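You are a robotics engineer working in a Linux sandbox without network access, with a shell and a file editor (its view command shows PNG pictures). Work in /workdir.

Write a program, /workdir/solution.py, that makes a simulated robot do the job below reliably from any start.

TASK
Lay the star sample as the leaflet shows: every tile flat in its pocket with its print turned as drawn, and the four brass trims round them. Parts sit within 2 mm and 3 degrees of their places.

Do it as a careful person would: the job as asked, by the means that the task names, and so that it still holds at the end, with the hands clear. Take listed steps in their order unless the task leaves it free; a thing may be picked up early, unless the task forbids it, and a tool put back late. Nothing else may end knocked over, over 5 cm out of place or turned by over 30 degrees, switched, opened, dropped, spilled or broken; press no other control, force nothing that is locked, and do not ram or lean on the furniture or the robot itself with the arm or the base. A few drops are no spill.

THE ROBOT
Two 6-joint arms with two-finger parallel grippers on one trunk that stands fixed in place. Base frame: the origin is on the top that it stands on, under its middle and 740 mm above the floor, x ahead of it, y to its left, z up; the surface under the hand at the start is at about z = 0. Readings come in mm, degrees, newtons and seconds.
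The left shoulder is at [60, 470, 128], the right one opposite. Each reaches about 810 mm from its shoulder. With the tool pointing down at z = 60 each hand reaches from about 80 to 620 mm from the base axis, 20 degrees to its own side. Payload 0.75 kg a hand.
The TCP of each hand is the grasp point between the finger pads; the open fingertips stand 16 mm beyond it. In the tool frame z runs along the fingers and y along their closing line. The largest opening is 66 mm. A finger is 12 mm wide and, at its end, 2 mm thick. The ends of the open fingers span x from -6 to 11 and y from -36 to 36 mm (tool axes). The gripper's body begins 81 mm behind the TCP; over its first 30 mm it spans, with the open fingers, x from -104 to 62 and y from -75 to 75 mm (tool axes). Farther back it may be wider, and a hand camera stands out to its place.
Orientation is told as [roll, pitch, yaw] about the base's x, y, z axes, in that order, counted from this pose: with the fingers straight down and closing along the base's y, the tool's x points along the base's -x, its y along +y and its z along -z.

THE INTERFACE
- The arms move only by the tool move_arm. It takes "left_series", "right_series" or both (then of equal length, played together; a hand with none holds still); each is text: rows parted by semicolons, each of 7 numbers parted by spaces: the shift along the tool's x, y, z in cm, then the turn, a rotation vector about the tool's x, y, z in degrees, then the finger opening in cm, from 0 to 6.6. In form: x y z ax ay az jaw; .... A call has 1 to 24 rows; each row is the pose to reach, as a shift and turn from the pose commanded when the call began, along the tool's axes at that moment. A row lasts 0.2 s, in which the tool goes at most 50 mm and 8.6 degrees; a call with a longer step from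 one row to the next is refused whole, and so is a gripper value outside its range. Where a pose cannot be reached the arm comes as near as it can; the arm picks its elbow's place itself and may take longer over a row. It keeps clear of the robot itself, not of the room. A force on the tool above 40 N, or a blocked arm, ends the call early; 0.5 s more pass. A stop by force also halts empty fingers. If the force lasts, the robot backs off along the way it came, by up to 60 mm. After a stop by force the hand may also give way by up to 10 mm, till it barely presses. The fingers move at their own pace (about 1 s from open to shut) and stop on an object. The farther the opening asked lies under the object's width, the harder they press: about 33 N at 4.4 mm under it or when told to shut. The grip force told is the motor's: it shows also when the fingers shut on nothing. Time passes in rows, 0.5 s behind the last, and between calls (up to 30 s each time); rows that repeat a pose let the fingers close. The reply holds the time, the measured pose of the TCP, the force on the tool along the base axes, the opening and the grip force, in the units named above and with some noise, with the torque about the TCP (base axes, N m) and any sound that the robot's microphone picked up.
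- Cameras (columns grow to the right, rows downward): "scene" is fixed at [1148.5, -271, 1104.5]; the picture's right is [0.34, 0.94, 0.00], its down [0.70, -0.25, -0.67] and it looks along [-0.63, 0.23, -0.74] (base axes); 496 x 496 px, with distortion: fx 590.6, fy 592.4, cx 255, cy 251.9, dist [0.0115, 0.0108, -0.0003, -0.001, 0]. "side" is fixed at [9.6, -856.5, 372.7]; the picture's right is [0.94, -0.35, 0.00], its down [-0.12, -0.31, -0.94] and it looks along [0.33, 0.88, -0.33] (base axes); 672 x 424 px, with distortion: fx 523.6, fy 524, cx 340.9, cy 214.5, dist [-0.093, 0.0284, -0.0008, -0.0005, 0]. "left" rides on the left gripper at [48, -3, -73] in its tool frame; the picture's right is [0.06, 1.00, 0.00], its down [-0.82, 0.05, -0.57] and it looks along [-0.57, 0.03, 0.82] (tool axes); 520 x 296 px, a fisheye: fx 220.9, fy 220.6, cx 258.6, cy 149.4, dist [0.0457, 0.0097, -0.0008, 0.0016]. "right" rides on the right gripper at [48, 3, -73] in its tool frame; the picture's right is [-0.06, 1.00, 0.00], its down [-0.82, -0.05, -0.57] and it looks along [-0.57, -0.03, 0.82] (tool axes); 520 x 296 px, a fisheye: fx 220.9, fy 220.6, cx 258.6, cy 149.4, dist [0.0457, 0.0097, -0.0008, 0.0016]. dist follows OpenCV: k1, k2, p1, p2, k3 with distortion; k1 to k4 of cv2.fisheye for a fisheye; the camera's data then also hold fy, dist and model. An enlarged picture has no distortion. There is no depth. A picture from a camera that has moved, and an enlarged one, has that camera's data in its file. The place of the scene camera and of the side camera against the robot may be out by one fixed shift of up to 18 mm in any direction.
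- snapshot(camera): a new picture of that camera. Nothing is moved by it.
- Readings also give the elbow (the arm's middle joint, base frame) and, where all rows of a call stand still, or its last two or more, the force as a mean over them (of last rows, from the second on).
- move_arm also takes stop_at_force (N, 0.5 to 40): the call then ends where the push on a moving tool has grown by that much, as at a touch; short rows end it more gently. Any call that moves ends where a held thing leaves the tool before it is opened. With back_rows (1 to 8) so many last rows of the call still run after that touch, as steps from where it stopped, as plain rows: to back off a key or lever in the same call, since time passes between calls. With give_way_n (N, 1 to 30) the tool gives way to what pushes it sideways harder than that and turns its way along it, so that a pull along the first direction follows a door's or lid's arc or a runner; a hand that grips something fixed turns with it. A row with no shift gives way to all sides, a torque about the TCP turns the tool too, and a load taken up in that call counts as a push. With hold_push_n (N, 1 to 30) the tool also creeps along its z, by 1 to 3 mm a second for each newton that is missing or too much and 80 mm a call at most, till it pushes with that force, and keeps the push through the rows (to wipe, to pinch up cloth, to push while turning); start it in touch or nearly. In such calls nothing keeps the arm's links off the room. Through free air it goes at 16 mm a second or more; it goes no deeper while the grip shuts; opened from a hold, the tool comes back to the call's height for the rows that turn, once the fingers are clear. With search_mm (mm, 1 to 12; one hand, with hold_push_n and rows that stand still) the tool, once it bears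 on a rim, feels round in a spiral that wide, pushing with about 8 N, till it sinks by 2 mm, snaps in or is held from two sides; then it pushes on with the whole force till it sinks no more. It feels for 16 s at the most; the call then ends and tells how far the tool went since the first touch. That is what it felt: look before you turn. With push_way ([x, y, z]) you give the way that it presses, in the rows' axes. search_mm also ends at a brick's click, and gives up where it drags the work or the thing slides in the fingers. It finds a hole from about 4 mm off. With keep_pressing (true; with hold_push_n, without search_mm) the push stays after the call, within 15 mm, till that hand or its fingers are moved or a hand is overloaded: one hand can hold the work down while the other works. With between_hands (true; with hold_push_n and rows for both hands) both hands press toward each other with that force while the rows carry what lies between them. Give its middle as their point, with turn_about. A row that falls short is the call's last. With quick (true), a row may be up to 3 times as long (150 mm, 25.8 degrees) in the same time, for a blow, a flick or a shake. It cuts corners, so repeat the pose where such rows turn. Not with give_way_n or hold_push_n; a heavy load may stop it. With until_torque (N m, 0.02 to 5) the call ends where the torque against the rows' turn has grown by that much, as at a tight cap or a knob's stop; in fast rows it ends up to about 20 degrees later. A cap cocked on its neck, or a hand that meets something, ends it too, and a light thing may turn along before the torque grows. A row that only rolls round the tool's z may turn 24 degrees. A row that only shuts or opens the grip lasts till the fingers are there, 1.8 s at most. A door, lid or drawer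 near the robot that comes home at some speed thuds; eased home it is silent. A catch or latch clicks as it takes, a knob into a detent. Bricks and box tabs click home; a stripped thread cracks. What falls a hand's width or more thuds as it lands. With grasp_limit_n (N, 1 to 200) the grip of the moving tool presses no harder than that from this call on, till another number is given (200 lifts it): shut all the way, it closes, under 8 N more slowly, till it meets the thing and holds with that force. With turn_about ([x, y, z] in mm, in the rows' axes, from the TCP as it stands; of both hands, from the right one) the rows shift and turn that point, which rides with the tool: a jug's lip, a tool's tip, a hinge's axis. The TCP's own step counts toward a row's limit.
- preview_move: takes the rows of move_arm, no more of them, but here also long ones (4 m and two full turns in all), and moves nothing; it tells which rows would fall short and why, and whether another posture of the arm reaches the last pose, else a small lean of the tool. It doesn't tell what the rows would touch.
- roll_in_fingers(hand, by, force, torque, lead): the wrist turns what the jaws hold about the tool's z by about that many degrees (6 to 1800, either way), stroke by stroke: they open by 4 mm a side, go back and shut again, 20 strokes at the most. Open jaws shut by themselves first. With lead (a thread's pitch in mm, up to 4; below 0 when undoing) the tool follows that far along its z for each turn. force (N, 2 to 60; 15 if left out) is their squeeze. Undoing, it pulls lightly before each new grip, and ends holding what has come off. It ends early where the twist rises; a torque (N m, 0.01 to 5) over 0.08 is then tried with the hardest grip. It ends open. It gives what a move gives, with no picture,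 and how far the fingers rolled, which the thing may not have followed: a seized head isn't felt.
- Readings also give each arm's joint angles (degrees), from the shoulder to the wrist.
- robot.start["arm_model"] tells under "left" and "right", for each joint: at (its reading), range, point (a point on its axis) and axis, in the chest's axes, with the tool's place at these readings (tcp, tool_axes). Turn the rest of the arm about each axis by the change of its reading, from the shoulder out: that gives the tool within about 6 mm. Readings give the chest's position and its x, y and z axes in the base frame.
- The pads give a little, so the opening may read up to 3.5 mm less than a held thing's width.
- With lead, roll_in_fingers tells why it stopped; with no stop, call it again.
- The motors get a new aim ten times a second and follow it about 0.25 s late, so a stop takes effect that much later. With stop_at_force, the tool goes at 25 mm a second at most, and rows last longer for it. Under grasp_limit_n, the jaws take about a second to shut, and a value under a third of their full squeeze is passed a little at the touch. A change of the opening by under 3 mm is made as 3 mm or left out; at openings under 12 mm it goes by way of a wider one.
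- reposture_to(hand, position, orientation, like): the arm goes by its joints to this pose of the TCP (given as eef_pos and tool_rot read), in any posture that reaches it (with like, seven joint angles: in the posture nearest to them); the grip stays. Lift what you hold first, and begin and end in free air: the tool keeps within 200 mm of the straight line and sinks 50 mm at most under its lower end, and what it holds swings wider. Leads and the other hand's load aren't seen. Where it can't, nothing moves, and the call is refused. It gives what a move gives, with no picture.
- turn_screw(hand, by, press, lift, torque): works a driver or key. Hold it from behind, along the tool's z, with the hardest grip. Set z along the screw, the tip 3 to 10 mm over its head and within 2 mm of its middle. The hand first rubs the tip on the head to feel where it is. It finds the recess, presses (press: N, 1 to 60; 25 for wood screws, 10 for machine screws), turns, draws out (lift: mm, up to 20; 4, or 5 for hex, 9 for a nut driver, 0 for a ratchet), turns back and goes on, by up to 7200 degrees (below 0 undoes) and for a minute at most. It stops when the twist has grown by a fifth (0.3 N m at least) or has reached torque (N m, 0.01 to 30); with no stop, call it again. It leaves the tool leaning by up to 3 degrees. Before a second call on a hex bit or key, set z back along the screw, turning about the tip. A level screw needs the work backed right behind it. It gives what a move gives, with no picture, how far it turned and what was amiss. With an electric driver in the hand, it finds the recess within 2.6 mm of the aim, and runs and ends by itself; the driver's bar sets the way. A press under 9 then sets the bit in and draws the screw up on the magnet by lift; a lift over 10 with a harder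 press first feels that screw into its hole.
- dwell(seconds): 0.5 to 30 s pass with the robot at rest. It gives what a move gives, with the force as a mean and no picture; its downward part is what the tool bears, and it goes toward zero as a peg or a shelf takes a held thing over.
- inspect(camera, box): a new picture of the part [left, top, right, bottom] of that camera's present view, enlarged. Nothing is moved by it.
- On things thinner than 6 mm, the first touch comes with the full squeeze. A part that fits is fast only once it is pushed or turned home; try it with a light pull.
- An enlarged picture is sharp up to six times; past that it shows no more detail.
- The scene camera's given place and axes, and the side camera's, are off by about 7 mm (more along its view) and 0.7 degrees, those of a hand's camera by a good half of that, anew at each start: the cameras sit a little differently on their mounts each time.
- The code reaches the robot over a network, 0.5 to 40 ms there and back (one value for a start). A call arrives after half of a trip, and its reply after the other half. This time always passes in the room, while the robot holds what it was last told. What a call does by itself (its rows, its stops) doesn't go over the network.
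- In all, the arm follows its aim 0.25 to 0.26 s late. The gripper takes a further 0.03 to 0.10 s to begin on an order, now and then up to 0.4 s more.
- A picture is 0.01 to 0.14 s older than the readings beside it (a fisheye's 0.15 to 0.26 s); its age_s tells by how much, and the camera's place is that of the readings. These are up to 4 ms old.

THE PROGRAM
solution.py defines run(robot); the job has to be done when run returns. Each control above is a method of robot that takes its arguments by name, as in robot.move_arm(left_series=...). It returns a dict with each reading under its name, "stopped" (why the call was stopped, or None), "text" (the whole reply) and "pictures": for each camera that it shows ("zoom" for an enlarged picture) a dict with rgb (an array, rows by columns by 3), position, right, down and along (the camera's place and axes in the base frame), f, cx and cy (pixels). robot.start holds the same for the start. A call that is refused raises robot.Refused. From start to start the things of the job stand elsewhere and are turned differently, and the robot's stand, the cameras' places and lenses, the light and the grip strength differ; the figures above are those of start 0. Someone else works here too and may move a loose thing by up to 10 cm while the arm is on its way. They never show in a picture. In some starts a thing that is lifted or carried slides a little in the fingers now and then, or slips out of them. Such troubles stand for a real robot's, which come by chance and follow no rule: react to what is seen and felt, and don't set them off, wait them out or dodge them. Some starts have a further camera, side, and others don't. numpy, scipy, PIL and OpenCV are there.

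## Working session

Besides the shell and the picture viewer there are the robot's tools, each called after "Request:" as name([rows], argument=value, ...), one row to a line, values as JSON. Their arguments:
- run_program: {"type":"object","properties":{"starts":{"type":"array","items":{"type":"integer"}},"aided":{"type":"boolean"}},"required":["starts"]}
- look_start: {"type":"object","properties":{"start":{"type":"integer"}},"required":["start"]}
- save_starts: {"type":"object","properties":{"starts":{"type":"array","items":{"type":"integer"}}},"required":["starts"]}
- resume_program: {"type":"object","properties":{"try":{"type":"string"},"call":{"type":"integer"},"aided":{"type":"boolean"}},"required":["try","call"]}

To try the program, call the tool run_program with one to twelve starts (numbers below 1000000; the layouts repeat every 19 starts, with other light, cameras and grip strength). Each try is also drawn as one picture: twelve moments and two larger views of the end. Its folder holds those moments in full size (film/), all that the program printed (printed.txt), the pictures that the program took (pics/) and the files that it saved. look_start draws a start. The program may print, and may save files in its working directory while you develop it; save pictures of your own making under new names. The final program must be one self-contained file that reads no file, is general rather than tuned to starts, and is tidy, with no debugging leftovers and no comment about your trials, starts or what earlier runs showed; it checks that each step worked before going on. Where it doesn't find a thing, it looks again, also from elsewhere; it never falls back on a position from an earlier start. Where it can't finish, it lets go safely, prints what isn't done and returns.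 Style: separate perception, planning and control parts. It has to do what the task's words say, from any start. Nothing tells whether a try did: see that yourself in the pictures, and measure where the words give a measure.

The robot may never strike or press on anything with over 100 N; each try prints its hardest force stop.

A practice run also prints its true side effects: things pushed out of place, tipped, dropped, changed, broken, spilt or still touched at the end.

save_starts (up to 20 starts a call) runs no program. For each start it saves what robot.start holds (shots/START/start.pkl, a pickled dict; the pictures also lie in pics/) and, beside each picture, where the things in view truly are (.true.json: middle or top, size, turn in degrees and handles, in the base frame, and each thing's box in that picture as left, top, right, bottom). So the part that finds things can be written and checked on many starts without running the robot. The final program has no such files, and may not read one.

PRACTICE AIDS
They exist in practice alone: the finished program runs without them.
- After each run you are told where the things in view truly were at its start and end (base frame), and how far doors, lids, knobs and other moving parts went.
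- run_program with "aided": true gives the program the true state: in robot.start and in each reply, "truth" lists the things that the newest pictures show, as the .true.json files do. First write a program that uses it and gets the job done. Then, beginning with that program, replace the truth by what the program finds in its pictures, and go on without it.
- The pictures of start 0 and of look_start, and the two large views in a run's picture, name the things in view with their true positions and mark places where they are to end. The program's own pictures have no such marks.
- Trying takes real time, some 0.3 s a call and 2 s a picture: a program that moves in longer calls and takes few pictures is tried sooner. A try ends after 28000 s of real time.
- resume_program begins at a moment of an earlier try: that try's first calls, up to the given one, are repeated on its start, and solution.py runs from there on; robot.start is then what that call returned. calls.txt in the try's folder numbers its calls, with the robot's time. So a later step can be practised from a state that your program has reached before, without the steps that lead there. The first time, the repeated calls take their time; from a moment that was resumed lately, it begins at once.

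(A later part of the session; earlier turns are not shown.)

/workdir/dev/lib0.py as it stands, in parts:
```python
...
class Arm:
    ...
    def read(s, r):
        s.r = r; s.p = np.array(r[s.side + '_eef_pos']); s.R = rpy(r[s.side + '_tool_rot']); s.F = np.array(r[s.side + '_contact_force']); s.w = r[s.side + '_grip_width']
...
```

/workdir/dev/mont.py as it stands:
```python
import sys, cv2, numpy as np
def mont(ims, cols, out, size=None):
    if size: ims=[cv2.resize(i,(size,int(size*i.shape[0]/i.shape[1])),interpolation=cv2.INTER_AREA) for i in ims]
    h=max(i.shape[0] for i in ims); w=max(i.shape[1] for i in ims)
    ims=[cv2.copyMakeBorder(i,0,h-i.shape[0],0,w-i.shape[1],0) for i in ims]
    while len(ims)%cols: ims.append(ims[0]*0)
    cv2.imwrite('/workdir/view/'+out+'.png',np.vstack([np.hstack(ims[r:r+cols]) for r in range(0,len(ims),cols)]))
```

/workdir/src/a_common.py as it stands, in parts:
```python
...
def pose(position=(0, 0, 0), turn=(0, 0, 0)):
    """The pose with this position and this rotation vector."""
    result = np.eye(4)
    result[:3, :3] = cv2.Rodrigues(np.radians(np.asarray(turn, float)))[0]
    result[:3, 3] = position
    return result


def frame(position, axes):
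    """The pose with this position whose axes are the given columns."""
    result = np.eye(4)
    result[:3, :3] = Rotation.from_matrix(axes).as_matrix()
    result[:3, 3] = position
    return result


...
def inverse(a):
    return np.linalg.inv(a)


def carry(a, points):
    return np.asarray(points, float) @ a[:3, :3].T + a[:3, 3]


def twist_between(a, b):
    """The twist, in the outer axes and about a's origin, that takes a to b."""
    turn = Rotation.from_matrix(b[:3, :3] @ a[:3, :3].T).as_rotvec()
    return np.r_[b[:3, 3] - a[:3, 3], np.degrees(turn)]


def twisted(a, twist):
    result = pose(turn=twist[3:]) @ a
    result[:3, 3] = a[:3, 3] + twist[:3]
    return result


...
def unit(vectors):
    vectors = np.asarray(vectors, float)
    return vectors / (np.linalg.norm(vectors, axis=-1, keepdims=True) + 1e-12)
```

View /workdir/view/m3.png

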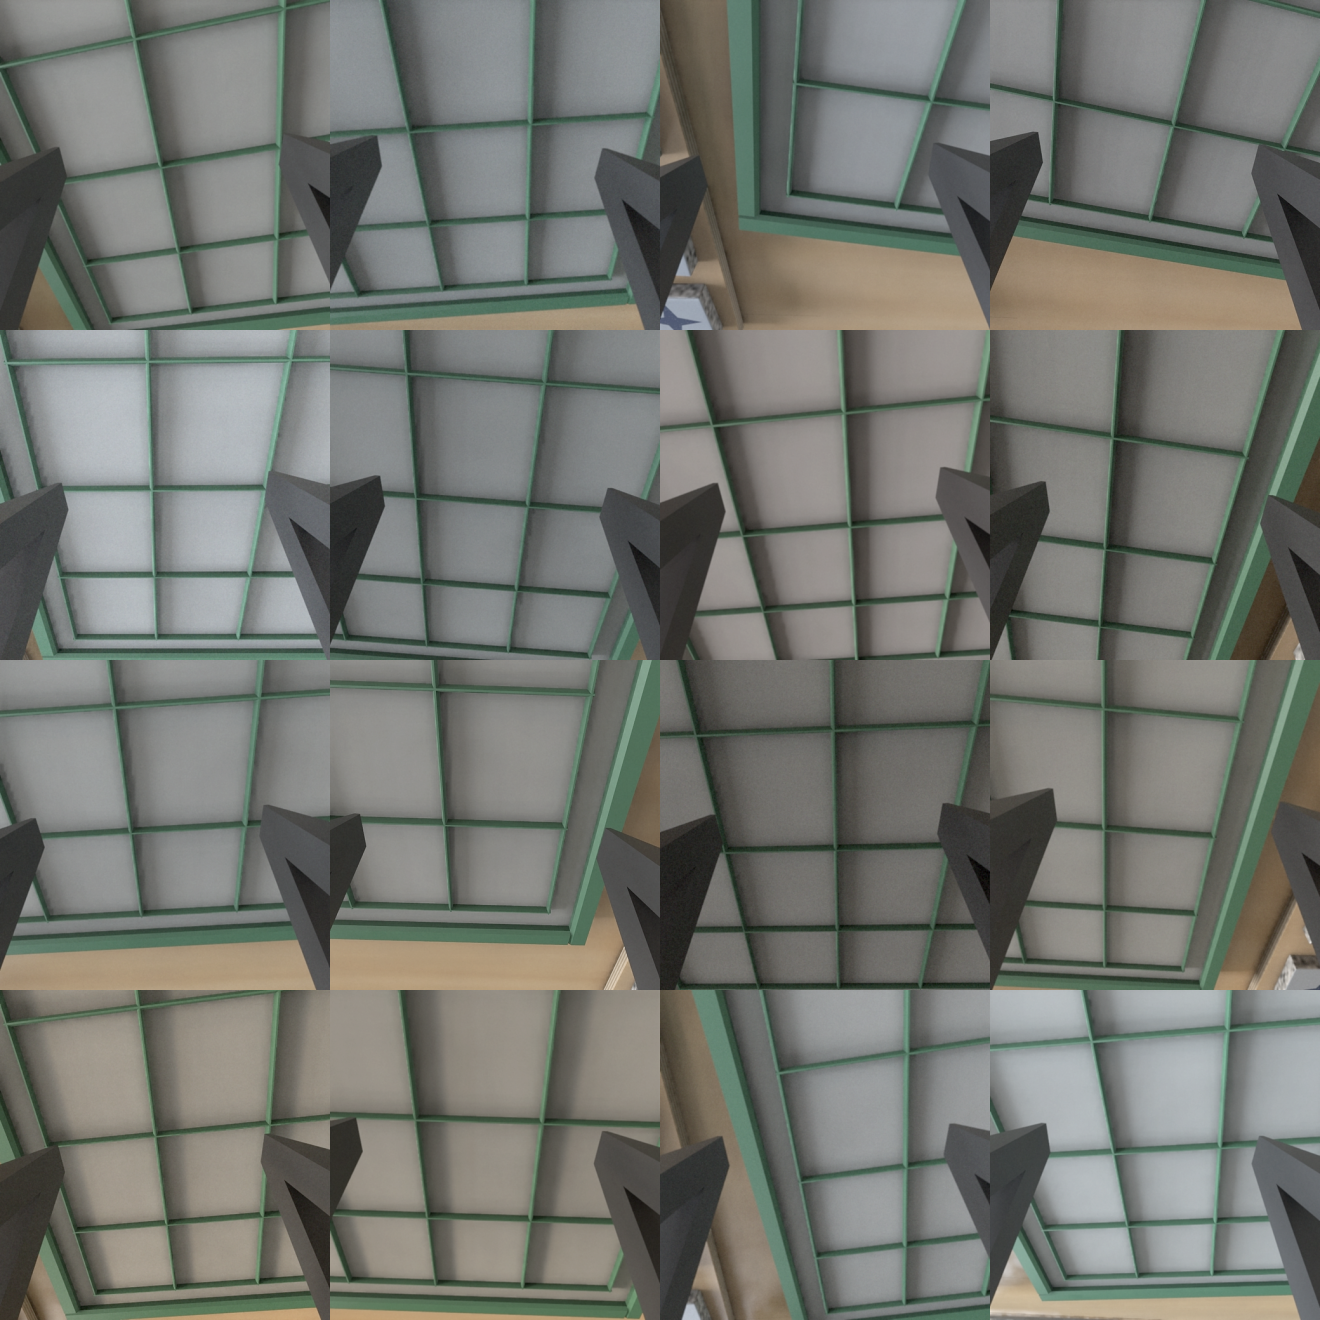

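```bash
cd /workdir/src && cat > b_shapes.py <<'E'
# ======================================================================================================
# What the things look like
# ======================================================================================================

TILE_SIDE, TILE_HEIGHT, TILE_FACE = 50.0, 12.0, 24.7
TRIM_LENGTH, TRIM_WIDTH, TRIM_HEIGHT = 236.0, 12.0, 18.0
BOARD_TOP = 12.0
PITCH, FLOOR, RIB_TOP, RIM_TOP, RIM_INNER, RIM_OUTER = 52.5, 14.0, 18.0, 20.0, 119.0, 130.0
FINGERTIP = np.array([0.0, 0.0, 16.0])


class Shape:
    """Sample points on a thing's edges, the spots that tell its faces' colours, and its corners.

    An edge shows where exactly one of its two faces is turned to the camera; an edge with a single
    face shows whenever that face does. Its paint says what lies on its inner side.
    """

    def __init__(self, corners=()):
        self.corners = np.array(corners, float).reshape(-1, 3)
        self.point, self.along, self.inward, self.first, self.second = (np.zeros((0, 3)) for _ in range(5))
        self.paint = np.zeros(0, "U8")
        self.spots = {}

    def add_edge(self, start, end, inside, paint, first, second=(0, 0, 0), step=3.0, margin=2.0):
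        start, end = np.array(start, float), np.array(end, float)
        length, along = np.linalg.norm(end - start), unit(end - start)
        count = max(2, int((length - 2 * margin) / step) + 1)
        points = start + np.linspace(margin, length - margin, count)[:, None] * along
        inward = inside - start - along * np.dot(inside - start, along)
        self.point = np.vstack([self.point, points])
        for name, value in (("along", along), ("inward", unit(inward)), ("first", first), ("second", second)):
            setattr(self, name, np.vstack([getattr(self, name), np.tile(value, (count, 1))]))
        self.paint = np.append(self.paint, [paint] * count)

    def add_top(self, outline, paint, **spacing):
        """The edges round a level, convex patch of one colour."""
        outline = np.array(outline, float)
        for start, end in zip(outline, np.roll(outline, -1, 0)):
            self.add_edge(start, end, outline.mean(0), paint, (0, 0, 1), **spacing)
        self.spots[paint] = np.vstack([outline.mean(0) + k * (outline - outline.mean(0)) for k in (0.15, 0.3, 0.45)])

    def add_bar(self, start, end, paint, **spacing):
        """The long edges of a convex bar, given by the outlines of its two ends."""
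        start, end = np.array(start, float), np.array(end, float)
        middle = (start.mean(0) + end.mean(0)) / 2
        normals = unit(np.cross(np.roll(start, -1, 0) - start, end - start))
        normals *= np.sign(((start - middle) * normals).sum(1))[:, None]
        for k in range(len(start)):
            self.add_edge(start[k], end[k], middle, paint, normals[k - 1], normals[k], **spacing)


def tile_shape(kind):
    """A tile about the middle of its underside; the light half has its right angle at (+x, +y)."""
    a, b, h = TILE_SIDE / 2, TILE_FACE, TILE_HEIGHT
    shape = Shape(list(itertools.product((-a, a), (-a, a), (0, h))))
    if kind == "corner":
        shape.add_top([(b, b, h), (-b, b, h), (-b, -b, h), (b, -b, h)], "light")
        shape.spots["light"] = np.array([(x * r, y * r, h) for x in (-1, 1) for y in (-1, 1) for r in (13, 16, 19)])
    else:
        shape.add_top([(b, b, h), (-b, b, h), (b, -b, h)], "light", margin=4.0)
        shape.add_top([(-b, -b, h), (b, -b, h), (-b, b, h)], "navy", margin=4.0)
    return shape


def trim_shape():
    """A trim about the middle of its underside: it runs along x and has its long side at +y."""
    a, w, h = TRIM_LENGTH / 2, TRIM_WIDTH / 2, TRIM_HEIGHT
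    end = np.array([(a, w, 0), (a, w, h), (a - 2 * w, -w, h), (a - 2 * w, -w, 0)])
    shape = Shape(np.vstack([end, end * (-1, 1, 1)]))
    shape.add_bar(end, end * (-1, 1, 1), "brass", step=4.0)
    for sign in (1, -1):
        outline, mitre = end * (sign, 1, 1), unit((sign, -1, 0))
        for k, beside in enumerate([(0, 1, 0), (0, 0, 1), (0, -1, 0), (0, 0, -1)]):
            shape.add_edge(outline[k], outline[(k + 1) % 4], np.array([sign * (a - 3 * w), 0, h / 2]), "brass",
                           mitre, beside, step=2.0)
    return shape


def grid_shape():
    """The setting grid about the middle of its underside: green ribs between the pockets and a green rim."""
    shape = Shape()
    rib = [(-1.05, FLOOR), (-0.3, RIB_TOP), (0.3, RIB_TOP), (1.05, FLOOR)]
    rim = [(RIM_INNER, FLOOR), (RIM_INNER, 17.5), (RIM_INNER + 2.5, RIM_TOP), (RIM_OUTER, RIM_TOP), (RIM_OUTER, 13.0)]
    for order in ([0, 1, 2], [1, 0, 2]):
        for line, cell in itertools.product(range(-2, 3), range(-2, 2)):
            ends = [np.array([(line * PITCH + u, v * PITCH, z) for u, z in rib])[:, order] for v in (cell, cell + 1)]
            shape.add_bar(*ends, "rib", step=5.0, margin=7.0)
        for sign in (1, -1):
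            ends = [np.array([(sign * u, v, z) for u, z in rim])[:, order] for v in (-112, 112)]
            shape.add_bar(*ends, "rim", step=5.0)
    return shape


FINGER = dict(tip=4.75, thick=1.6, far=(-11.2, 0.0, -40.0), near=(14.7, 10.0, -40.0))


def finger_shape(opening):
    """The outline of both fingers' ends as the hand's camera sees them, in the tool's axes."""
    shape, p = Shape(), FINGER
    for sign in (1, -1):
        def at(x, y, z):
            return FINGERTIP + (x, sign * (opening / 2 + y), z)
        inside, seen = at(0, 3, -20), (0, 0, -1)
        shape.add_edge(at(p["tip"], 0, 0), at(-p["tip"], 0, p.get("dz", 0)), inside, "dark", seen, step=0.7, margin=1.5)
        shape.add_edge(at(-p["tip"], 0, p.get("dz", 0)), at(*p["far"]), inside, "dark", seen, step=2.0, margin=3.0)
        shape.add_edge(at(p["tip"], p["thick"], 0), at(*p["near"]), inside, "dark", seen, step=2.0)
    return shape


def finger_corners(opening):
    """Corner points of each finger, in the tool's axes."""
    finger = np.array([(5, 0, 0), (-5, 0, 0), (5, 2, 0), (-18, 0, -76), (20, 0, -60), (20, 16, -60), (-18, 20, -76)])
    return [FINGERTIP + (finger + (0, opening / 2, 0)) * (1, sign, 1) for sign in (1, -1)]


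SHAPES = {"centre": tile_shape("centre"), "point": tile_shape("point"), "corner": tile_shape("corner"),
          "trim": trim_shape(), "grid": grid_shape()}


class Thing:
    """A thing of some kind and where it is believed to be."""

    def __init__(self, kind, place, shape=None):
        self.kind, self.pose, self.shape = kind, place, shape or SHAPES[kind]

    @property
    def position(self):
        return self.pose[:3, 3]

    @property
    def corners(self):
        return carry(self.pose, self.shape.corners)


E
cat > c_fit.py <<'E'
# ======================================================================================================
# Perception: fitting edge models to a picture
# ======================================================================================================

class View:
    """One picture of a hand's camera, with where the tool is believed to have been."""

    def __init__(self, picture, mount, tool, opening, white=(1.0, 1.0, 1.0)):
        self.rgb = cv2.GaussianBlur(picture["rgb"].astype(np.float32), (0, 0), 0.7) / np.float32(white)
        self.focus, self.middle = picture["f"], np.array([picture["cx"], picture["cy"]], float)
        self.size = np.array(self.rgb.shape[1::-1])
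        self.mount, self.tool, self.opening = mount, tool, opening

    @property
    def camera(self):
        return self.tool @ self.mount

    def in_camera(self, points):
        camera = self.camera
        return (points - camera[:3, 3]) @ camera[:3, :3]

    def project(self, points):
        local = self.in_camera(points)
        return local[..., :2] / np.maximum(local[..., 2:], 1.0) * self.focus + self.middle

    def sample(self, pixels, image=None):
        pixels = pixels.astype(np.float32)
        return cv2.remap(self.rgb if image is None else image, pixels[..., 0], pixels[..., 1], cv2.INTER_LINEAR,
                         borderMode=cv2.BORDER_REPLICATE)

    def cover(self, things, fingers=True, margin=4):
        """Per pixel, the height of the highest thing that shows there; the fingers are above everything."""
        cover = np.zeros(self.rgb.shape[:2], np.float32)
        solids = [(corners[:, 2].max(), corners) for corners in (thing.corners for thing in things) if len(corners)]
        if fingers:
            solids += [(1e4, carry(self.tool, corners)) for corners in finger_corners(self.opening)]
        for height, corners in sorted(solids, key=lambda solid: solid[0]):
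            corners = self.before_camera(corners)
            if len(corners) > 2:
                outline = cv2.convexHull(self.project(corners).round().astype(np.int32))
                cv2.fillConvexPoly(cover, outline, float(height))
        return cv2.dilate(cover, np.ones((2 * margin + 1,) * 2, np.uint8))

    def before_camera(self, corners, nearest=8.0):
        """The corners of that part of a convex solid which lies before the camera."""
        depth = self.in_camera(corners)[:, 2] - nearest
        cuts = [corners[i] + (corners[j] - corners[i]) * depth[i] / (depth[i] - depth[j])
                for i in np.flatnonzero(depth > 0) for j in np.flatnonzero(depth <= 0)]
        return np.vstack([corners[depth > 0], *cuts])

    def shows(self, points, cover, height):
        """Which of the points are in the picture and not behind anything higher than height."""
        pixels = self.project(points)
        inside = (self.in_camera(points)[..., 2] > 15) & ((pixels > 4) & (pixels < self.size - 5)).all(-1)
        column, row = np.moveaxis(np.clip(pixels, 0, self.size - 1).astype(int), -1, 0)
        return inside & (cover[row, column] <= height)


def greenness(colours):
    return colours[..., 1] - (colours[..., 0] + colours[..., 2]) / 2


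def yellowness(colours):
    return np.log((colours[..., 1] + 6) / (colours[..., 2] + 6))


def edge_signals(colours, paint, face_colour):
    """Along each search line: a signal that rises into the paint, and how well each spot matches it."""
    level = colours.mean((1, 2))[:, None] + 12
    if paint in ("rib", "rim"):
        signal = 3 * greenness(colours) / level
        return signal, np.clip(signal / 0.2, 0.05, 1)
    if paint == "dark":
        brightness = colours.mean(2)
        return -brightness / level, (brightness.min(1, keepdims=True) + 10) ** 2 / (brightness + 10) ** 2
    if paint == "brass":
        signal = yellowness(colours)
        return signal, np.clip((signal - 0.45) / 0.3, 0.05, 1)
    signal = -np.linalg.norm(colours - face_colour, axis=2) / level
    return signal, 1 / (1 + (signal / 0.25) ** 2)


class Edges:
    """Where the edges of one thing were found in a picture, searching reach pixels to either side."""

    def __init__(self, view, thing, cover, reach, paints=None):
        shape, turn = thing.shape, thing.pose[:3, :3]
        height = thing.corners[:, 2].max() + 2.5 if len(shape.corners) else 1.0
        points = carry(thing.pose, shape.point)
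        sight = (view.camera[:3, 3] - points) @ turn
        use = ((shape.first * sight).sum(1) > 0) != ((shape.second * sight).sum(1) > 0)
        use &= view.shows(points, cover, height)
        if paints:
            use &= np.isin(shape.paint, paints)
        points, paint = points[use], shape.paint[use]
        pixels = view.project(points)
        along = unit(view.project(points + shape.along[use] @ turn.T) - pixels)
        across = along[:, ::-1] * (-1, 1)
        across *= np.sign(((view.project(points + shape.inward[use] @ turn.T) - pixels) * across).sum(1))[:, None]
        offset, strength = np.zeros(len(points)), np.zeros(len(points))
        for name in set(paint):
            rows = paint == name
            colour = face_colour(view, thing, name, cover, height) if name in shape.spots else 0.0
            if colour is not None:
                offset[rows], strength[rows] = self.search(view, pixels[rows], across[rows], name, colour, reach)
        found = strength > 0.03
        self.expected = len(points)
        self.index = np.flatnonzero(use)[found]
        self.across, self.pixels = across[found], (pixels + offset[:, None] * across)[found]
        self.thing, self.view = thing, view

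    @staticmethod
    def search(view, pixels, across, paint, colour, reach):
        step = 0.5 if reach < 8 else 1.0
        span = np.arange(-reach - 3, reach + 3.01, step)
        lines = pixels[:, None] + span[:, None] * across[:, None]
        colours = np.mean([view.sample(lines + k * across[:, None, ::-1] * (-1, 1)) for k in (-3, -1, 1, 3)], 0)
        signal, match = edge_signals(colours, paint, colour)
        one = int(1 / step)
        rise = (np.roll(signal, -one, 1) - np.roll(signal, one, 1)) / 2
        score = np.minimum(rise, 0.1 + rise / 4) * np.roll(match, -2 * one, 1) / (1 + 0.5 * (span / reach) ** 2)
        score[:, np.abs(span) > reach] = -1
        rows, best = np.arange(len(pixels)), score.argmax(1)
        strength = score[rows, best]
        for _ in range(one):
            best = best + np.argmax([rise[rows, best + k] for k in (-1, 0, 1)], 0) - 1
        before, peak, after = (rise[rows, best + k] for k in (-1, 0, 1))
        fraction = np.clip((before - after) / np.minimum(before - 2 * peak + after, -1e-9) / 2, -1, 1)
        return span[best] + step * fraction, strength

    def errors(self):
        """The edges' distances from the model in pixels, and how these change as the points move."""
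        view = self.view
        points = carry(self.thing.pose, self.thing.shape.point[self.index])
        local = view.in_camera(points)
        slope = np.c_[self.across, -(self.across * local[:, :2]).sum(1) / local[:, 2]] * view.focus / local[:, 2:]
        return ((view.project(points) - self.pixels) * self.across).sum(1), slope @ view.camera[:3, :3].T, points

    def count(self, tolerance=1.2):
        return int((np.abs(self.errors()[0]) < tolerance).sum())

    def share(self):
        """The share of the expected edge points that were found where the model has them."""
        return self.count() / max(self.expected, 8)


def face_colour(view, thing, paint, cover, height):
    spots = carry(thing.pose, thing.shape.spots[paint])
    spots = spots[view.shows(spots, cover, height)]
    return np.median(view.sample(view.project(spots)[None])[0], 0) if len(spots) else None


def stiffness(shift, turn, axes=np.eye(3)):
    """The inverse covariance of a pose with these standard deviations along and about the given axes."""
    both = np.kron(np.eye(2), axes)
    return both @ np.diag(np.r_[np.broadcast_to(shift, 3), np.broadcast_to(turn, 3)] ** -2.0) @ both.T


def fit(view, things, reaches, tool=None, free=None, others=(), paints=None, fingers=True):
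    """Move the view's tool and the free things till the things' edges match the picture.

    tool is the stiffness with which the tool keeps its pose (None: it is fixed); free maps a thing to
    its expected pose and the stiffness about that. others only hide things. Returns each thing's Edges.
    """
    free = free or {}
    priors = [(view.tool, stiffness(1e-3, 1e-3) if tool is None else tool), *free.values()]
    slot = {thing: 6 * (k + 1) for k, thing in enumerate(free)}
    for reach in reaches:
        cover = view.cover([*things, *others], fingers)
        found = {thing: Edges(view, thing, cover, reach, paints) for thing in things}
        for scale in np.array([0.6, 0.3, 0.15, 0.15]) * reach:
            size = 6 * len(priors)
            matrix, pull = np.zeros((size, size)), np.zeros(size)
            for k, (now, (expected, spring)) in enumerate(zip([view.tool, *(t.pose for t in free)], priors)):
                matrix[6 * k:6 * k + 6, 6 * k:6 * k + 6] = spring
                pull[6 * k:6 * k + 6] = spring @ twist_between(now, expected)
            for thing, edges in found.items():
                error, slope, points = edges.errors()
                rows = np.zeros((len(error), size))
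                rows[:, :6] = -np.c_[slope, np.radians(np.cross(points - view.tool[:3, 3], slope))]
                if thing in slot:
                    rows[:, slot[thing]:slot[thing] + 6] = np.c_[slope, np.radians(np.cross(points - thing.position, slope))]
                weight = 1 / (1 + (error / max(scale, 0.5)) ** 2) ** 2 / max(scale, 1.0) ** 2
                matrix += rows.T @ (rows * weight[:, None])
                pull -= rows.T @ (weight * error)
            step = np.linalg.solve(matrix, pull)
            view.tool = twisted(view.tool, step[:6])
            for thing, k in slot.items():
                thing.pose = twisted(thing.pose, step[k:k + 6])
    return found


E
cd ../dev && cat > lib.py <<'E'
import glob,pickle,sys,os,time
for _f in sorted(glob.glob('/workdir/src/[a-z]_*.py')): exec(compile(open(_f).read(),_f,'exec'))
from mont import mont
from scipy.optimize import least_squares
np.set_printoptions(precision=2,suppress=True,linewidth=200)
def load(run):
    log=pickle.load(open(run+'/log.pkl','rb')); fs=sorted(glob.glob(run+'/pics/*_zoom.png')); out=[];last=log[0][2];k=0
    for name,kw,r,tag in log:
        if 't' in r: last=r
        if name=='inspect':
            p=dict(r['pictures']['zoom']); p['rgb']=cv2.imread(fs[k])[:,:,::-1]; p['tag']=tag; p['read']=last; p['cam']=kw['camera']; p['file']=fs[k]; p['start']=log[0][2]; k+=1; out.append(p)
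    return out
def read_pose(r,side): return frame(r[side+'_eef_pos'],Rotation.from_euler('xyz',r[side+'_tool_rot'],degrees=True).as_matrix()@TOOL_DOWN)
def mkview(p,fix=np.eye(4),white=(1,1,1)):
    T=read_pose(p['read'],p['cam']); C=frame(p['position'],np.array([p['right'],p['down'],p['along']]).T)
    return View(p,fix@inverse(T)@C,T,p['read'][p['cam']+'_grip_width'],white)
def draw(view,found,s=1.5,gamma=0.7):
    im=cv2.resize((255*np.clip(view.rgb[:,:,::-1]/255,0,1)**gamma).astype(np.uint8),None,fx=s,fy=s,interpolation=cv2.INTER_CUBIC)
    for e in found.values():
        err,_,pts=e.errors(); u=view.project(pts)
        for a,b,r in zip(u,e.pixels,err):
            c=(0,255,0) if abs(r)<0.6 else (0,255,255) if abs(r)<1.2 else (0,0,255)
            cv2.circle(im,tuple((((a+.5)*s-.5)*16).astype(int)),16,c,-1,cv2.LINE_AA,4)
    return im
RUNS=sorted(glob.glob('/workdir/runs/009_*'))
E
cat > f1.py <<'E'
from lib import *
D=[]
for run in RUNS:
    for side in ('left','right'):
        ps=[p for p in load(run) if p['tag']=='tips' and p['cam']==side]
        D.append((run[-7:],side,ps))
def fitall(D,offs):
    out=[]
    for k,(run,side,ps) in enumerate(D):
        res=[]
        for p in ps:
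            v=mkview(p); v.tool=np.eye(4); t=Thing('f',offs[k].copy(),finger_shape(v.opening))
            f=fit(v,[t],(45,30,15,8,4,3),free={t:(np.eye(4),stiffness(5,0.4))},fingers=False); res.append((v,t,f))
        out.append(res)
    return out
offs=[np.eye(4)]*len(D)
def setp(x): FINGER.update(tip=x[0],thick=x[1],far=(x[2],0,-40.),near=(x[3],x[4],-40.),dz=x[5])
x0=np.array([4.75,1.6,-11.2,14.7,10,0])
for it in range(4):
    setp(x0); out=fitall(D,offs)
    def res(x):
        setp(x[:6]); R=[]
        for k,rs in enumerate(out):
            tw=x[6+6*k:12+6*k]
            for v,t,f in rs:
                sh=finger_shape(v.opening)
                if len(sh.point)!=len(t.shape.point): raise SystemExit('n')
                e=f[t]; R.append(((v.project(carry(twisted(np.eye(4),tw),sh.point[e.index]))-e.pixels)*e.across).sum(1))
            R.append(tw/[10,10,10,1,1,1])
        return np.concatenate(R)
    import builtins
    _add=Shape.add_edge
    def fixed(self,start,end,inside,paint,first,second=(0,0,0),step=3.,margin=2.):
        L=np.linalg.norm(np.array(end)-start); n=10 if step<1 else 19
        return _add(self,start,end,inside,paint,first,second,(L-2*margin)/(n-.5),margin)
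    if it==0: Shape.add_edge=fixed; out=fitall(D,offs)
    s=least_squares(res,np.r_[x0,np.concatenate([twist_between(np.eye(4),rs[0][1].pose) for rs in out])],loss='cauchy',f_scale=1.0,max_nfev=12)
    x0=s.x[:6]; offs=[twisted(np.eye(4),s.x[6+6*k:12+6*k]) for k in range(len(D))]; print(x0,np.median(abs(s.fun)))
for k,(d,rs) in enumerate(zip(D,out)): print(d[:2],s.x[6+6*k:12+6*k],[ (carry(t.pose,FINGERTIP)-FINGERTIP,round(f[t].share(),2)) for v,t,f in rs])
print(s.x[6:].reshape(-1,6).mean(0),s.x[6:].reshape(-1,6).std(0))
mont([draw(v,f,1) for rs in out[:3] for v,t,f in rs],3,'f1')
E
time python f1.py
```

```text
[  4.77   2.34 -11.19  15.63  12.68  -0.13] 0.49262000044636356Traceback (most recent call last):
  File "/workdir/dev/f1.py", line 37, in <module>
    s=least_squares(res,np.r_[x0,np.concatenate([twist_between(np.eye(4),rs[0][1].pose) for rs in out])],loss='cauchy',f_scale=1.0,max_nfev=12)
    return func(*args, **kwargs)
    vector_fun = VectorFunction(
        fun_wrapped,
    ...<6 lines>...
        workers=workers
    )
    self._update_fun()
    ~~~~~~~~~~~~~~~~^^
    self.f = self.fun_wrapped(xp_copy(self.x))
             ~~~~~~~~~~~~~~~~^^^^^^^^^^^^^^^^^
    return np.atleast_1d(self.fun(x))
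                         ~~~~~~~~^^^
    return self.f(x, *self.args, **self.kwargs)
           ~~~~~~^^^^^^^^^^^^^^^^^^^^^^^^^^^^^^
  File "/workdir/dev/f1.py", line 26, in res
    sh=finger_shape(v.opening)
  File "/workdir/src/b_shapes.py", line 105, in finger_shape
    shape.add_edge(at(p["tip"], 0, 0), at(-p["tip"], 0, p.get("dz", 0)), inside, "dark", seen, step=0.7, margin=1.5)
    ~~~~~~~~~~~~~~^^^^^^^^^^^^^^^^^^^^^^^^^^^^^^^^^^^^^^^^^^^^^^^^^^^^^^^^^^^^^^^^^^^^^^^^^^^^^^^^^^^^^^^^^^^^^^^^^^
  File "/workdir/dev/f1.py", line 35, in fixed
    return _add(self,start,end,inside,paint,first,second,(L-2*margin)/(n-.5),margin)
  File "/workdir/dev/f1.py", line 35, in fixed
    return _add(self,start,end,inside,paint,first,second,(L-2*margin)/(n-.5),margin)
  File "/workdir/dev/f1.py", line 35, in fixed
    return _add(self,start,end,inside,paint,first,second,(L-2*margin)/(n-.5),margin)
  [Previous line repeated 986 more times]
  File "/workdir/dev/f1.py", line 34, in fixed
    L=np.linalg.norm(np.array(end)-start); n=10 if step<1 else 19
    if isComplexType(x.dtype.type):
       ~~~~~~~~~~~~~^^^^^^^^^^^^^^
RecursionError: maximum recursion depth exceeded

real	0m14.901s
user	0m15.649s
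sys	0m0.328s
```

```bash
cd /workdir/dev && sed -i 's/^    _add=Shape.add_edge$/    if it==0: _add=Shape.add_edge/' f1.py && time python f1.py 2>&1 | tail -30
```

```text
[  4.77   2.34 -11.19  15.63  12.68  -0.13] 0.49262000044636356
[  4.84   2.13 -11.32  15.02  14.78  -0.01] 0.3889336875975367
[  4.89   1.89 -11.41  14.63  15.51   0.  ] 0.39658685043298436
[  4.9    1.9  -11.41  14.54  15.8    0.02] 0.3784018218640821
('_start1', 'left') [ 3.71 -1.22  1.11  0.21  0.43  0.18] [(array([ 3.82, -1.38,  1.26]), 0.96), (array([ 3.41, -0.96,  1.8 ]), 0.68)]
('_start1', 'right') [ 3.88  2.76  3.02 -0.19  0.   -0.48] [(array([3.87, 2.92, 2.73]), 0.77), (array([3.78, 2.79, 3.45]), 0.61)]
('start13', 'left') [ 3.41 -1.48  3.12  0.06  0.68 -0.05] [(array([ 3.6 , -1.53,  3.42]), 0.93), (array([ 2.95, -1.41,  4.42]), 0.6)]
('start13', 'right') [ 3.94 -1.88 -2.19  0.86  0.04  0.77] [(array([ 3.99, -2.26, -2.17]), 0.92), (array([ 3.68, -1.84, -1.98]), 0.59)]
('start14', 'left') [ 1.91  0.54 -1.7  -0.4   0.06 -0.37] [(array([ 1.98,  0.73, -1.77]), 0.96), (array([ 1.85,  0.61, -1.53]), 0.58)]
('start14', 'right') [ 2.43  3.65  2.64 -0.22  0.2  -0.39] [(array([2.46, 3.86, 2.47]), 0.59), (array([0.48, 1.31, 5.27]), 0.42)]
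('start16', 'left') [-0.41  1.12 -1.13 -0.35 -0.9   0.15] [(array([-0.77,  1.11, -1.32]), 0.79), (array([-0.5 ,  1.27, -0.92]), 0.58)]
('start16', 'right') [ 2.44  1.58  2.62  0.47  0.55 -0.43] [(array([2.67, 1.39, 2.87]), 0.89), (array([ 3.47,  2.16, -0.89]), 0.5)]
('start17', 'left') [ 2.36 -2.93 -9.08 -0.1  -0.21 -0.08] [(array([ 2.27, -2.87, -9.14]), 0.95), (array([ 1.  , -2.63, -5.47]), 0.42)]
('start17', 'right') [ 5.8  -1.76 -6.03  0.15  0.13 -0.59] [(array([ 5.55, -1.47, -6.85]), 0.67), (array([ 2.4 , -4.47,  0.03]), 0.58)]
('_start4', 'left') [ 5.54  3.44  1.24 -0.57  0.81 -0.23] [(array([5.65, 3.58, 1.37]), 0.93), (array([5.62, 3.66, 1.43]), 0.61)]
('_start4', 'right') [ 2.73  1.34  0.27 -0.17 -0.26  0.1 ] [(array([2.74, 1.45, 0.2 ]), 0.96), (array([2.36, 1.26, 1.11]), 0.58)]
('_start8', 'left') [ 8.47 -3.99 -5.58 -0.07  0.28 -0.12] [(array([ 8.41, -4.01, -5.67]), 0.9), (array([ 8.69, -3.93, -5.9 ]), 0.6)]
('_start8', 'right') [ 1.5   2.09  1.24 -0.27 -0.14 -0.05] [(array([1.81, 2.11, 2.39]), 0.59), (array([-3.03, -0.44, 10.28]), 0.64)]
('_start9', 'left') [ 1.98 -0.1   6.59 -0.31  0.48 -0.  ] [(array([ 1.92, -0.  ,  6.3 ]), 0.86), (array([ 2.24, -0.03,  6.88]), 0.57)]
('_start9', 'right') [4.83 4.22 2.09 0.1  0.06 0.27] [(array([4.76, 4.07, 2.  ]), 0.93), (array([4.83, 4.29, 2.48]), 0.6)]
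[ 3.41  0.46 -0.11 -0.05  0.14 -0.08] [2.01 2.4  3.9  0.35 0.4  0.33]
real	0m45.501s
user	0m48.932s
sys	0m0.260s
```

View /workdir/view/f1.png

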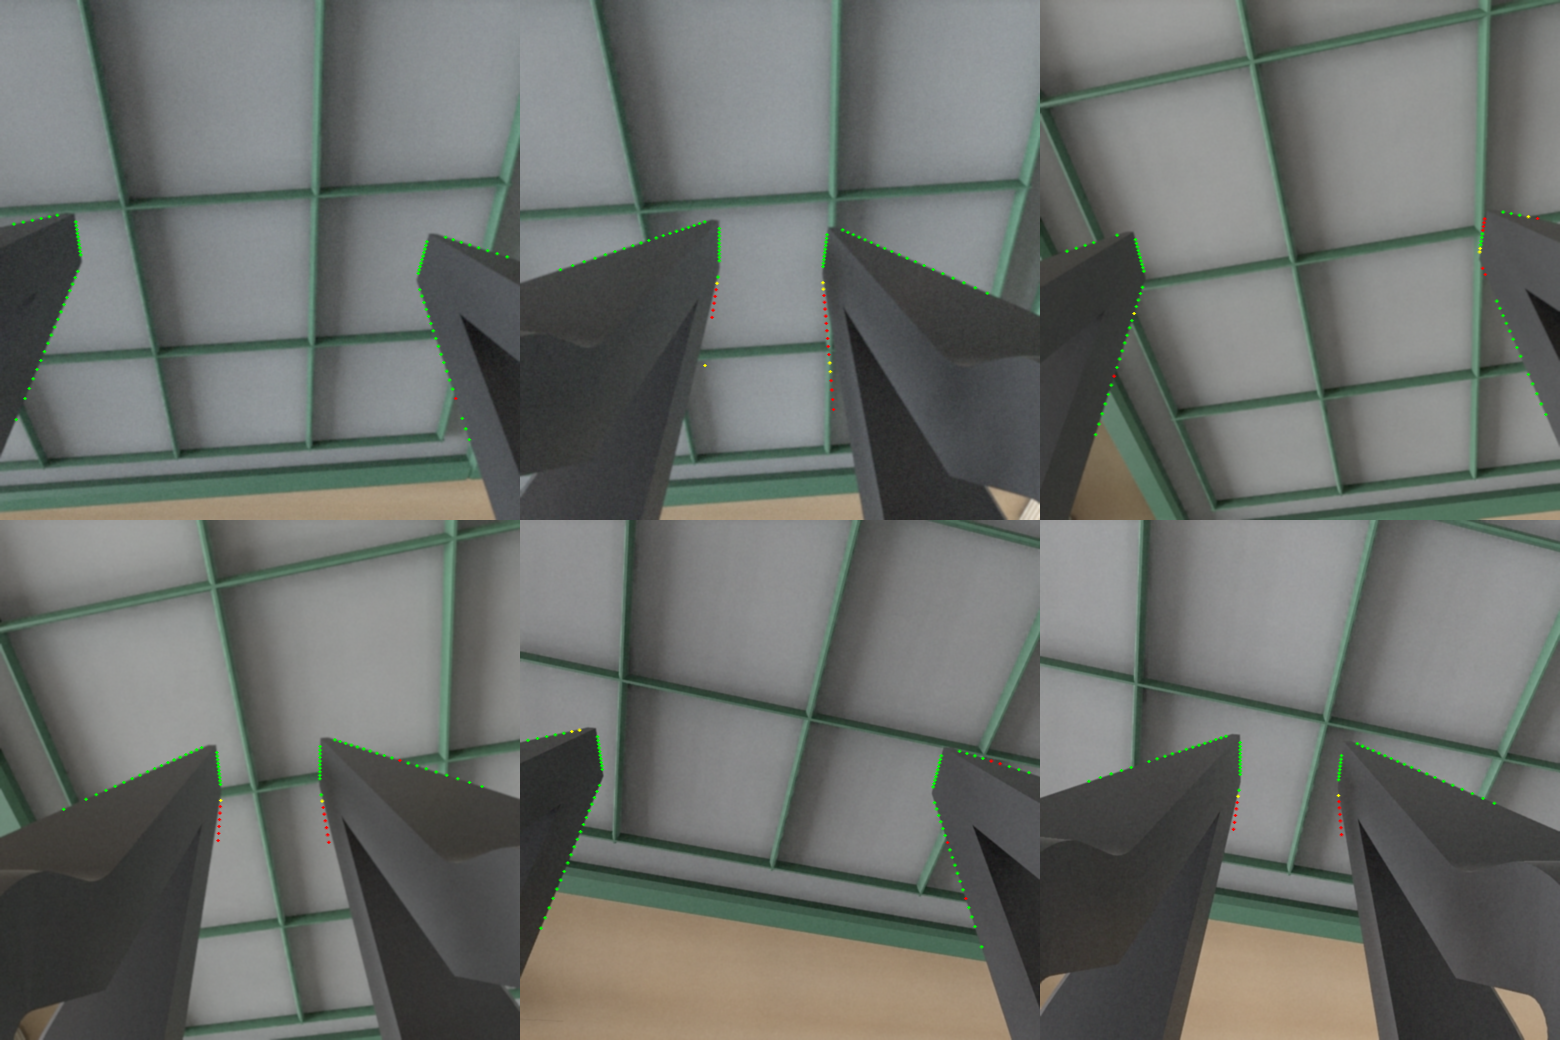

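```bash
cd /workdir/dev && python - <<'E'
import re
s=open('/workdir/src/c_fit.py').read()
s=s.replace('''        brightness = colours.mean(2)
        return -brightness / level, (brightness.min(1, keepdims=True) + 10) ** 2 / (brightness + 10) ** 2
''','''        signal = -(colours.mean(2) + 2 * np.ptp(colours, axis=2)) / level
        return signal, np.ones_like(signal)
''')
open('/workdir/src/c_fit.py','w').write(s)
s=open('f1.py').read()
s=s.replace("        D.append((run[-7:],side,ps))","""        w=[p for p in load(run) if abs(p['f']-286)<15 and p['cam']==side]; m=dict(w[0]); m['rgb']=np.mean([p['rgb'] for p in w],0)
        D.append((run[-7:],side,[m]+ps))""")
s=s.replace("far=(x[2],0,-40.)","far=(x[2],x[6],-40.)").replace("x0=np.array([4.75,1.6,-11.2,14.7,10,0])","x0=np.array([4.9,1.9,-10,14.5,15.8,0,1.5])")
s=s.replace("setp(x[:6])","setp(x[:7])").replace("6+6*k:12+6*k","7+6*k:13+6*k").replace("x0=s.x[:6]","x0=s.x[:7]").replace("s.x[6:]","s.x[7:]").replace("offs=[np.eye(4)]*len(D)","offs=[pose((3,0,0))]*len(D)")
s=s.replace("out[:3]","out[:2]").replace("draw(v,f,1) for rs in out[:2]","draw(v,f,1) for rs in out[4:6]")
open('f1.py','w').write(s)
E
time python f1.py 2>&1 | tail -30 | sed 's/array//g'
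```

```text
[  5.05   1.57 -16.7   13.51  18.92  -0.08   3.28] 0.38045186695020994
[  5.03   1.58 -18.83  13.06  19.17  -0.02   3.78] 0.37803809262900806
[  5.02   1.63 -18.96  13.06  19.2   -0.03   3.83] 0.3747775367943593
[  5.02   1.63 -18.96  13.07  19.2   -0.03   3.83] 0.37200072613403184
('_start1', 'left') [ 3.71 -0.88  1.05  0.77  0.08  0.64] [(([ 3.48, -1.24,  0.95]), 1.0), (([ 3.89, -1.32,  1.25]), 0.96), (([ 3.35, -0.94,  1.87]), 0.94)]
('_start1', 'right') [ 3.97  2.7   2.98 -0.29 -0.21 -0.29] [(([4.23, 2.51, 2.57]), 1.0), (([3.95, 2.94, 2.65]), 0.9), (([3.78, 2.75, 3.49]), 0.97)]
('start13', 'left') [ 3.46 -1.36  3.25  0.37  0.51  0.1 ] [(([ 3.59, -1.54,  3.34]), 1.0), (([ 3.7 , -1.48,  3.46]), 0.93), (([ 2.89, -1.38,  4.46]), 0.97)]
('start13', 'right') [ 4.   -1.81 -2.51  0.61 -0.09  0.77] [(([ 3.87, -2.1 , -2.54]), 1.0), (([ 4.04, -2.39, -2.2 ]), 0.82), (([ 3.75, -1.86, -2.15]), 0.96)]
('start14', 'left') [ 2.01  0.66 -1.82 -0.07  0.18 -0.23] [(([ 2.28,  0.55, -1.97]), 1.0), (([ 2.04,  0.84, -1.77]), 0.97), (([ 1.8 ,  0.64, -1.49]), 0.93)]
('start14', 'right') [-1.37  1.1   9.83 -0.33  0.29 -0.22] [(([-1.06,  1.29,  9.56]), 1.0), (([-1.35,  1.22,  9.85]), 0.96), (([-1.85,  1.09, 11.1 ]), 0.99)]
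('start16', 'left') [-0.64  1.32 -0.97 -0.03 -0.71  0.29] [(([-0.71,  1.43, -1.18]), 1.0), (([-0.75,  1.23, -1.3 ]), 0.94), (([-0.58,  1.32, -0.69]), 0.8)]
('start16', 'right') [2.4  1.96 2.57 1.23 0.74 0.15] [(([2.5 , 1.37, 2.77]), 1.0), (([2.72, 1.37, 2.88]), 0.92), (([2.66, 1.89, 1.15]), 0.77)]
('start17', 'left') [ 2.4  -2.93 -9.21  0.03  0.19  0.07] [(([ 2.51, -3.04, -9.32]), 1.0), (([ 2.34, -2.84, -9.19]), 0.95), (([ 2.16, -3.01, -8.62]), 0.89)]
('start17', 'right') [ 2.51 -4.61 -0.26 -0.49 -0.12 -0.47] [(([ 2.8 , -4.01, -0.87]), 1.0), (([ 2.44, -4.48, -0.35]), 0.94), (([ 2.44, -4.5 ,  0.03]), 1.0)]
('_start4', 'left') [ 5.68  3.69  1.08 -0.14  0.54 -0.18] [(([5.78, 3.91, 0.88]), 1.0), (([5.87, 3.8 , 1.12]), 1.0), (([5.62, 3.66, 1.35]), 0.98)]
('_start4', 'right') [ 2.7   1.14  0.36 -0.48 -0.25 -0.09] [(([2.22, 0.96, 0.33]), 1.0), (([2.76, 1.43, 0.25]), 0.99), (([2.43, 1.24, 0.95]), 0.95)]
('_start8', 'left') [ 8.62 -4.01 -5.68 -0.2  -0.01 -0.26] [(([ 8.69, -3.73, -5.78]), 1.0), (([ 8.61, -3.98, -5.68]), 0.97), (([ 8.75, -3.92, -6.11]), 0.92)]
('_start8', 'right') [-2.04 -0.5   9.4  -0.06 -0.12  0.12] [(([-1.81, -0.43,  9.45]), 1.0), (([-2.02, -0.54,  9.37]), 0.91), (([-3.02, -0.46, 10.25]), 0.99)]
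('_start9', 'left') [ 2.   -0.02  6.72 -0.07  0.69  0.02] [(([ 2.11, -0.06,  6.77]), 1.0), (([2.02, 0.06, 6.41]), 1.0), (([ 2.38, -0.01,  6.4 ]), 0.94)]
('_start9', 'right') [ 4.85  4.26  2.03  0.22 -0.03  0.34] [(([4.64, 4.11, 1.67]), 1.0), (([4.85, 4.11, 1.97]), 1.0), (([4.92, 4.25, 2.22]), 0.95)]
[2.76 0.04 1.17 0.07 0.1  0.05] [2.56 2.5  4.8  0.46 0.37 0.33]
real	1m14.421s
user	1m18.701s
sys	0m0.547s
```

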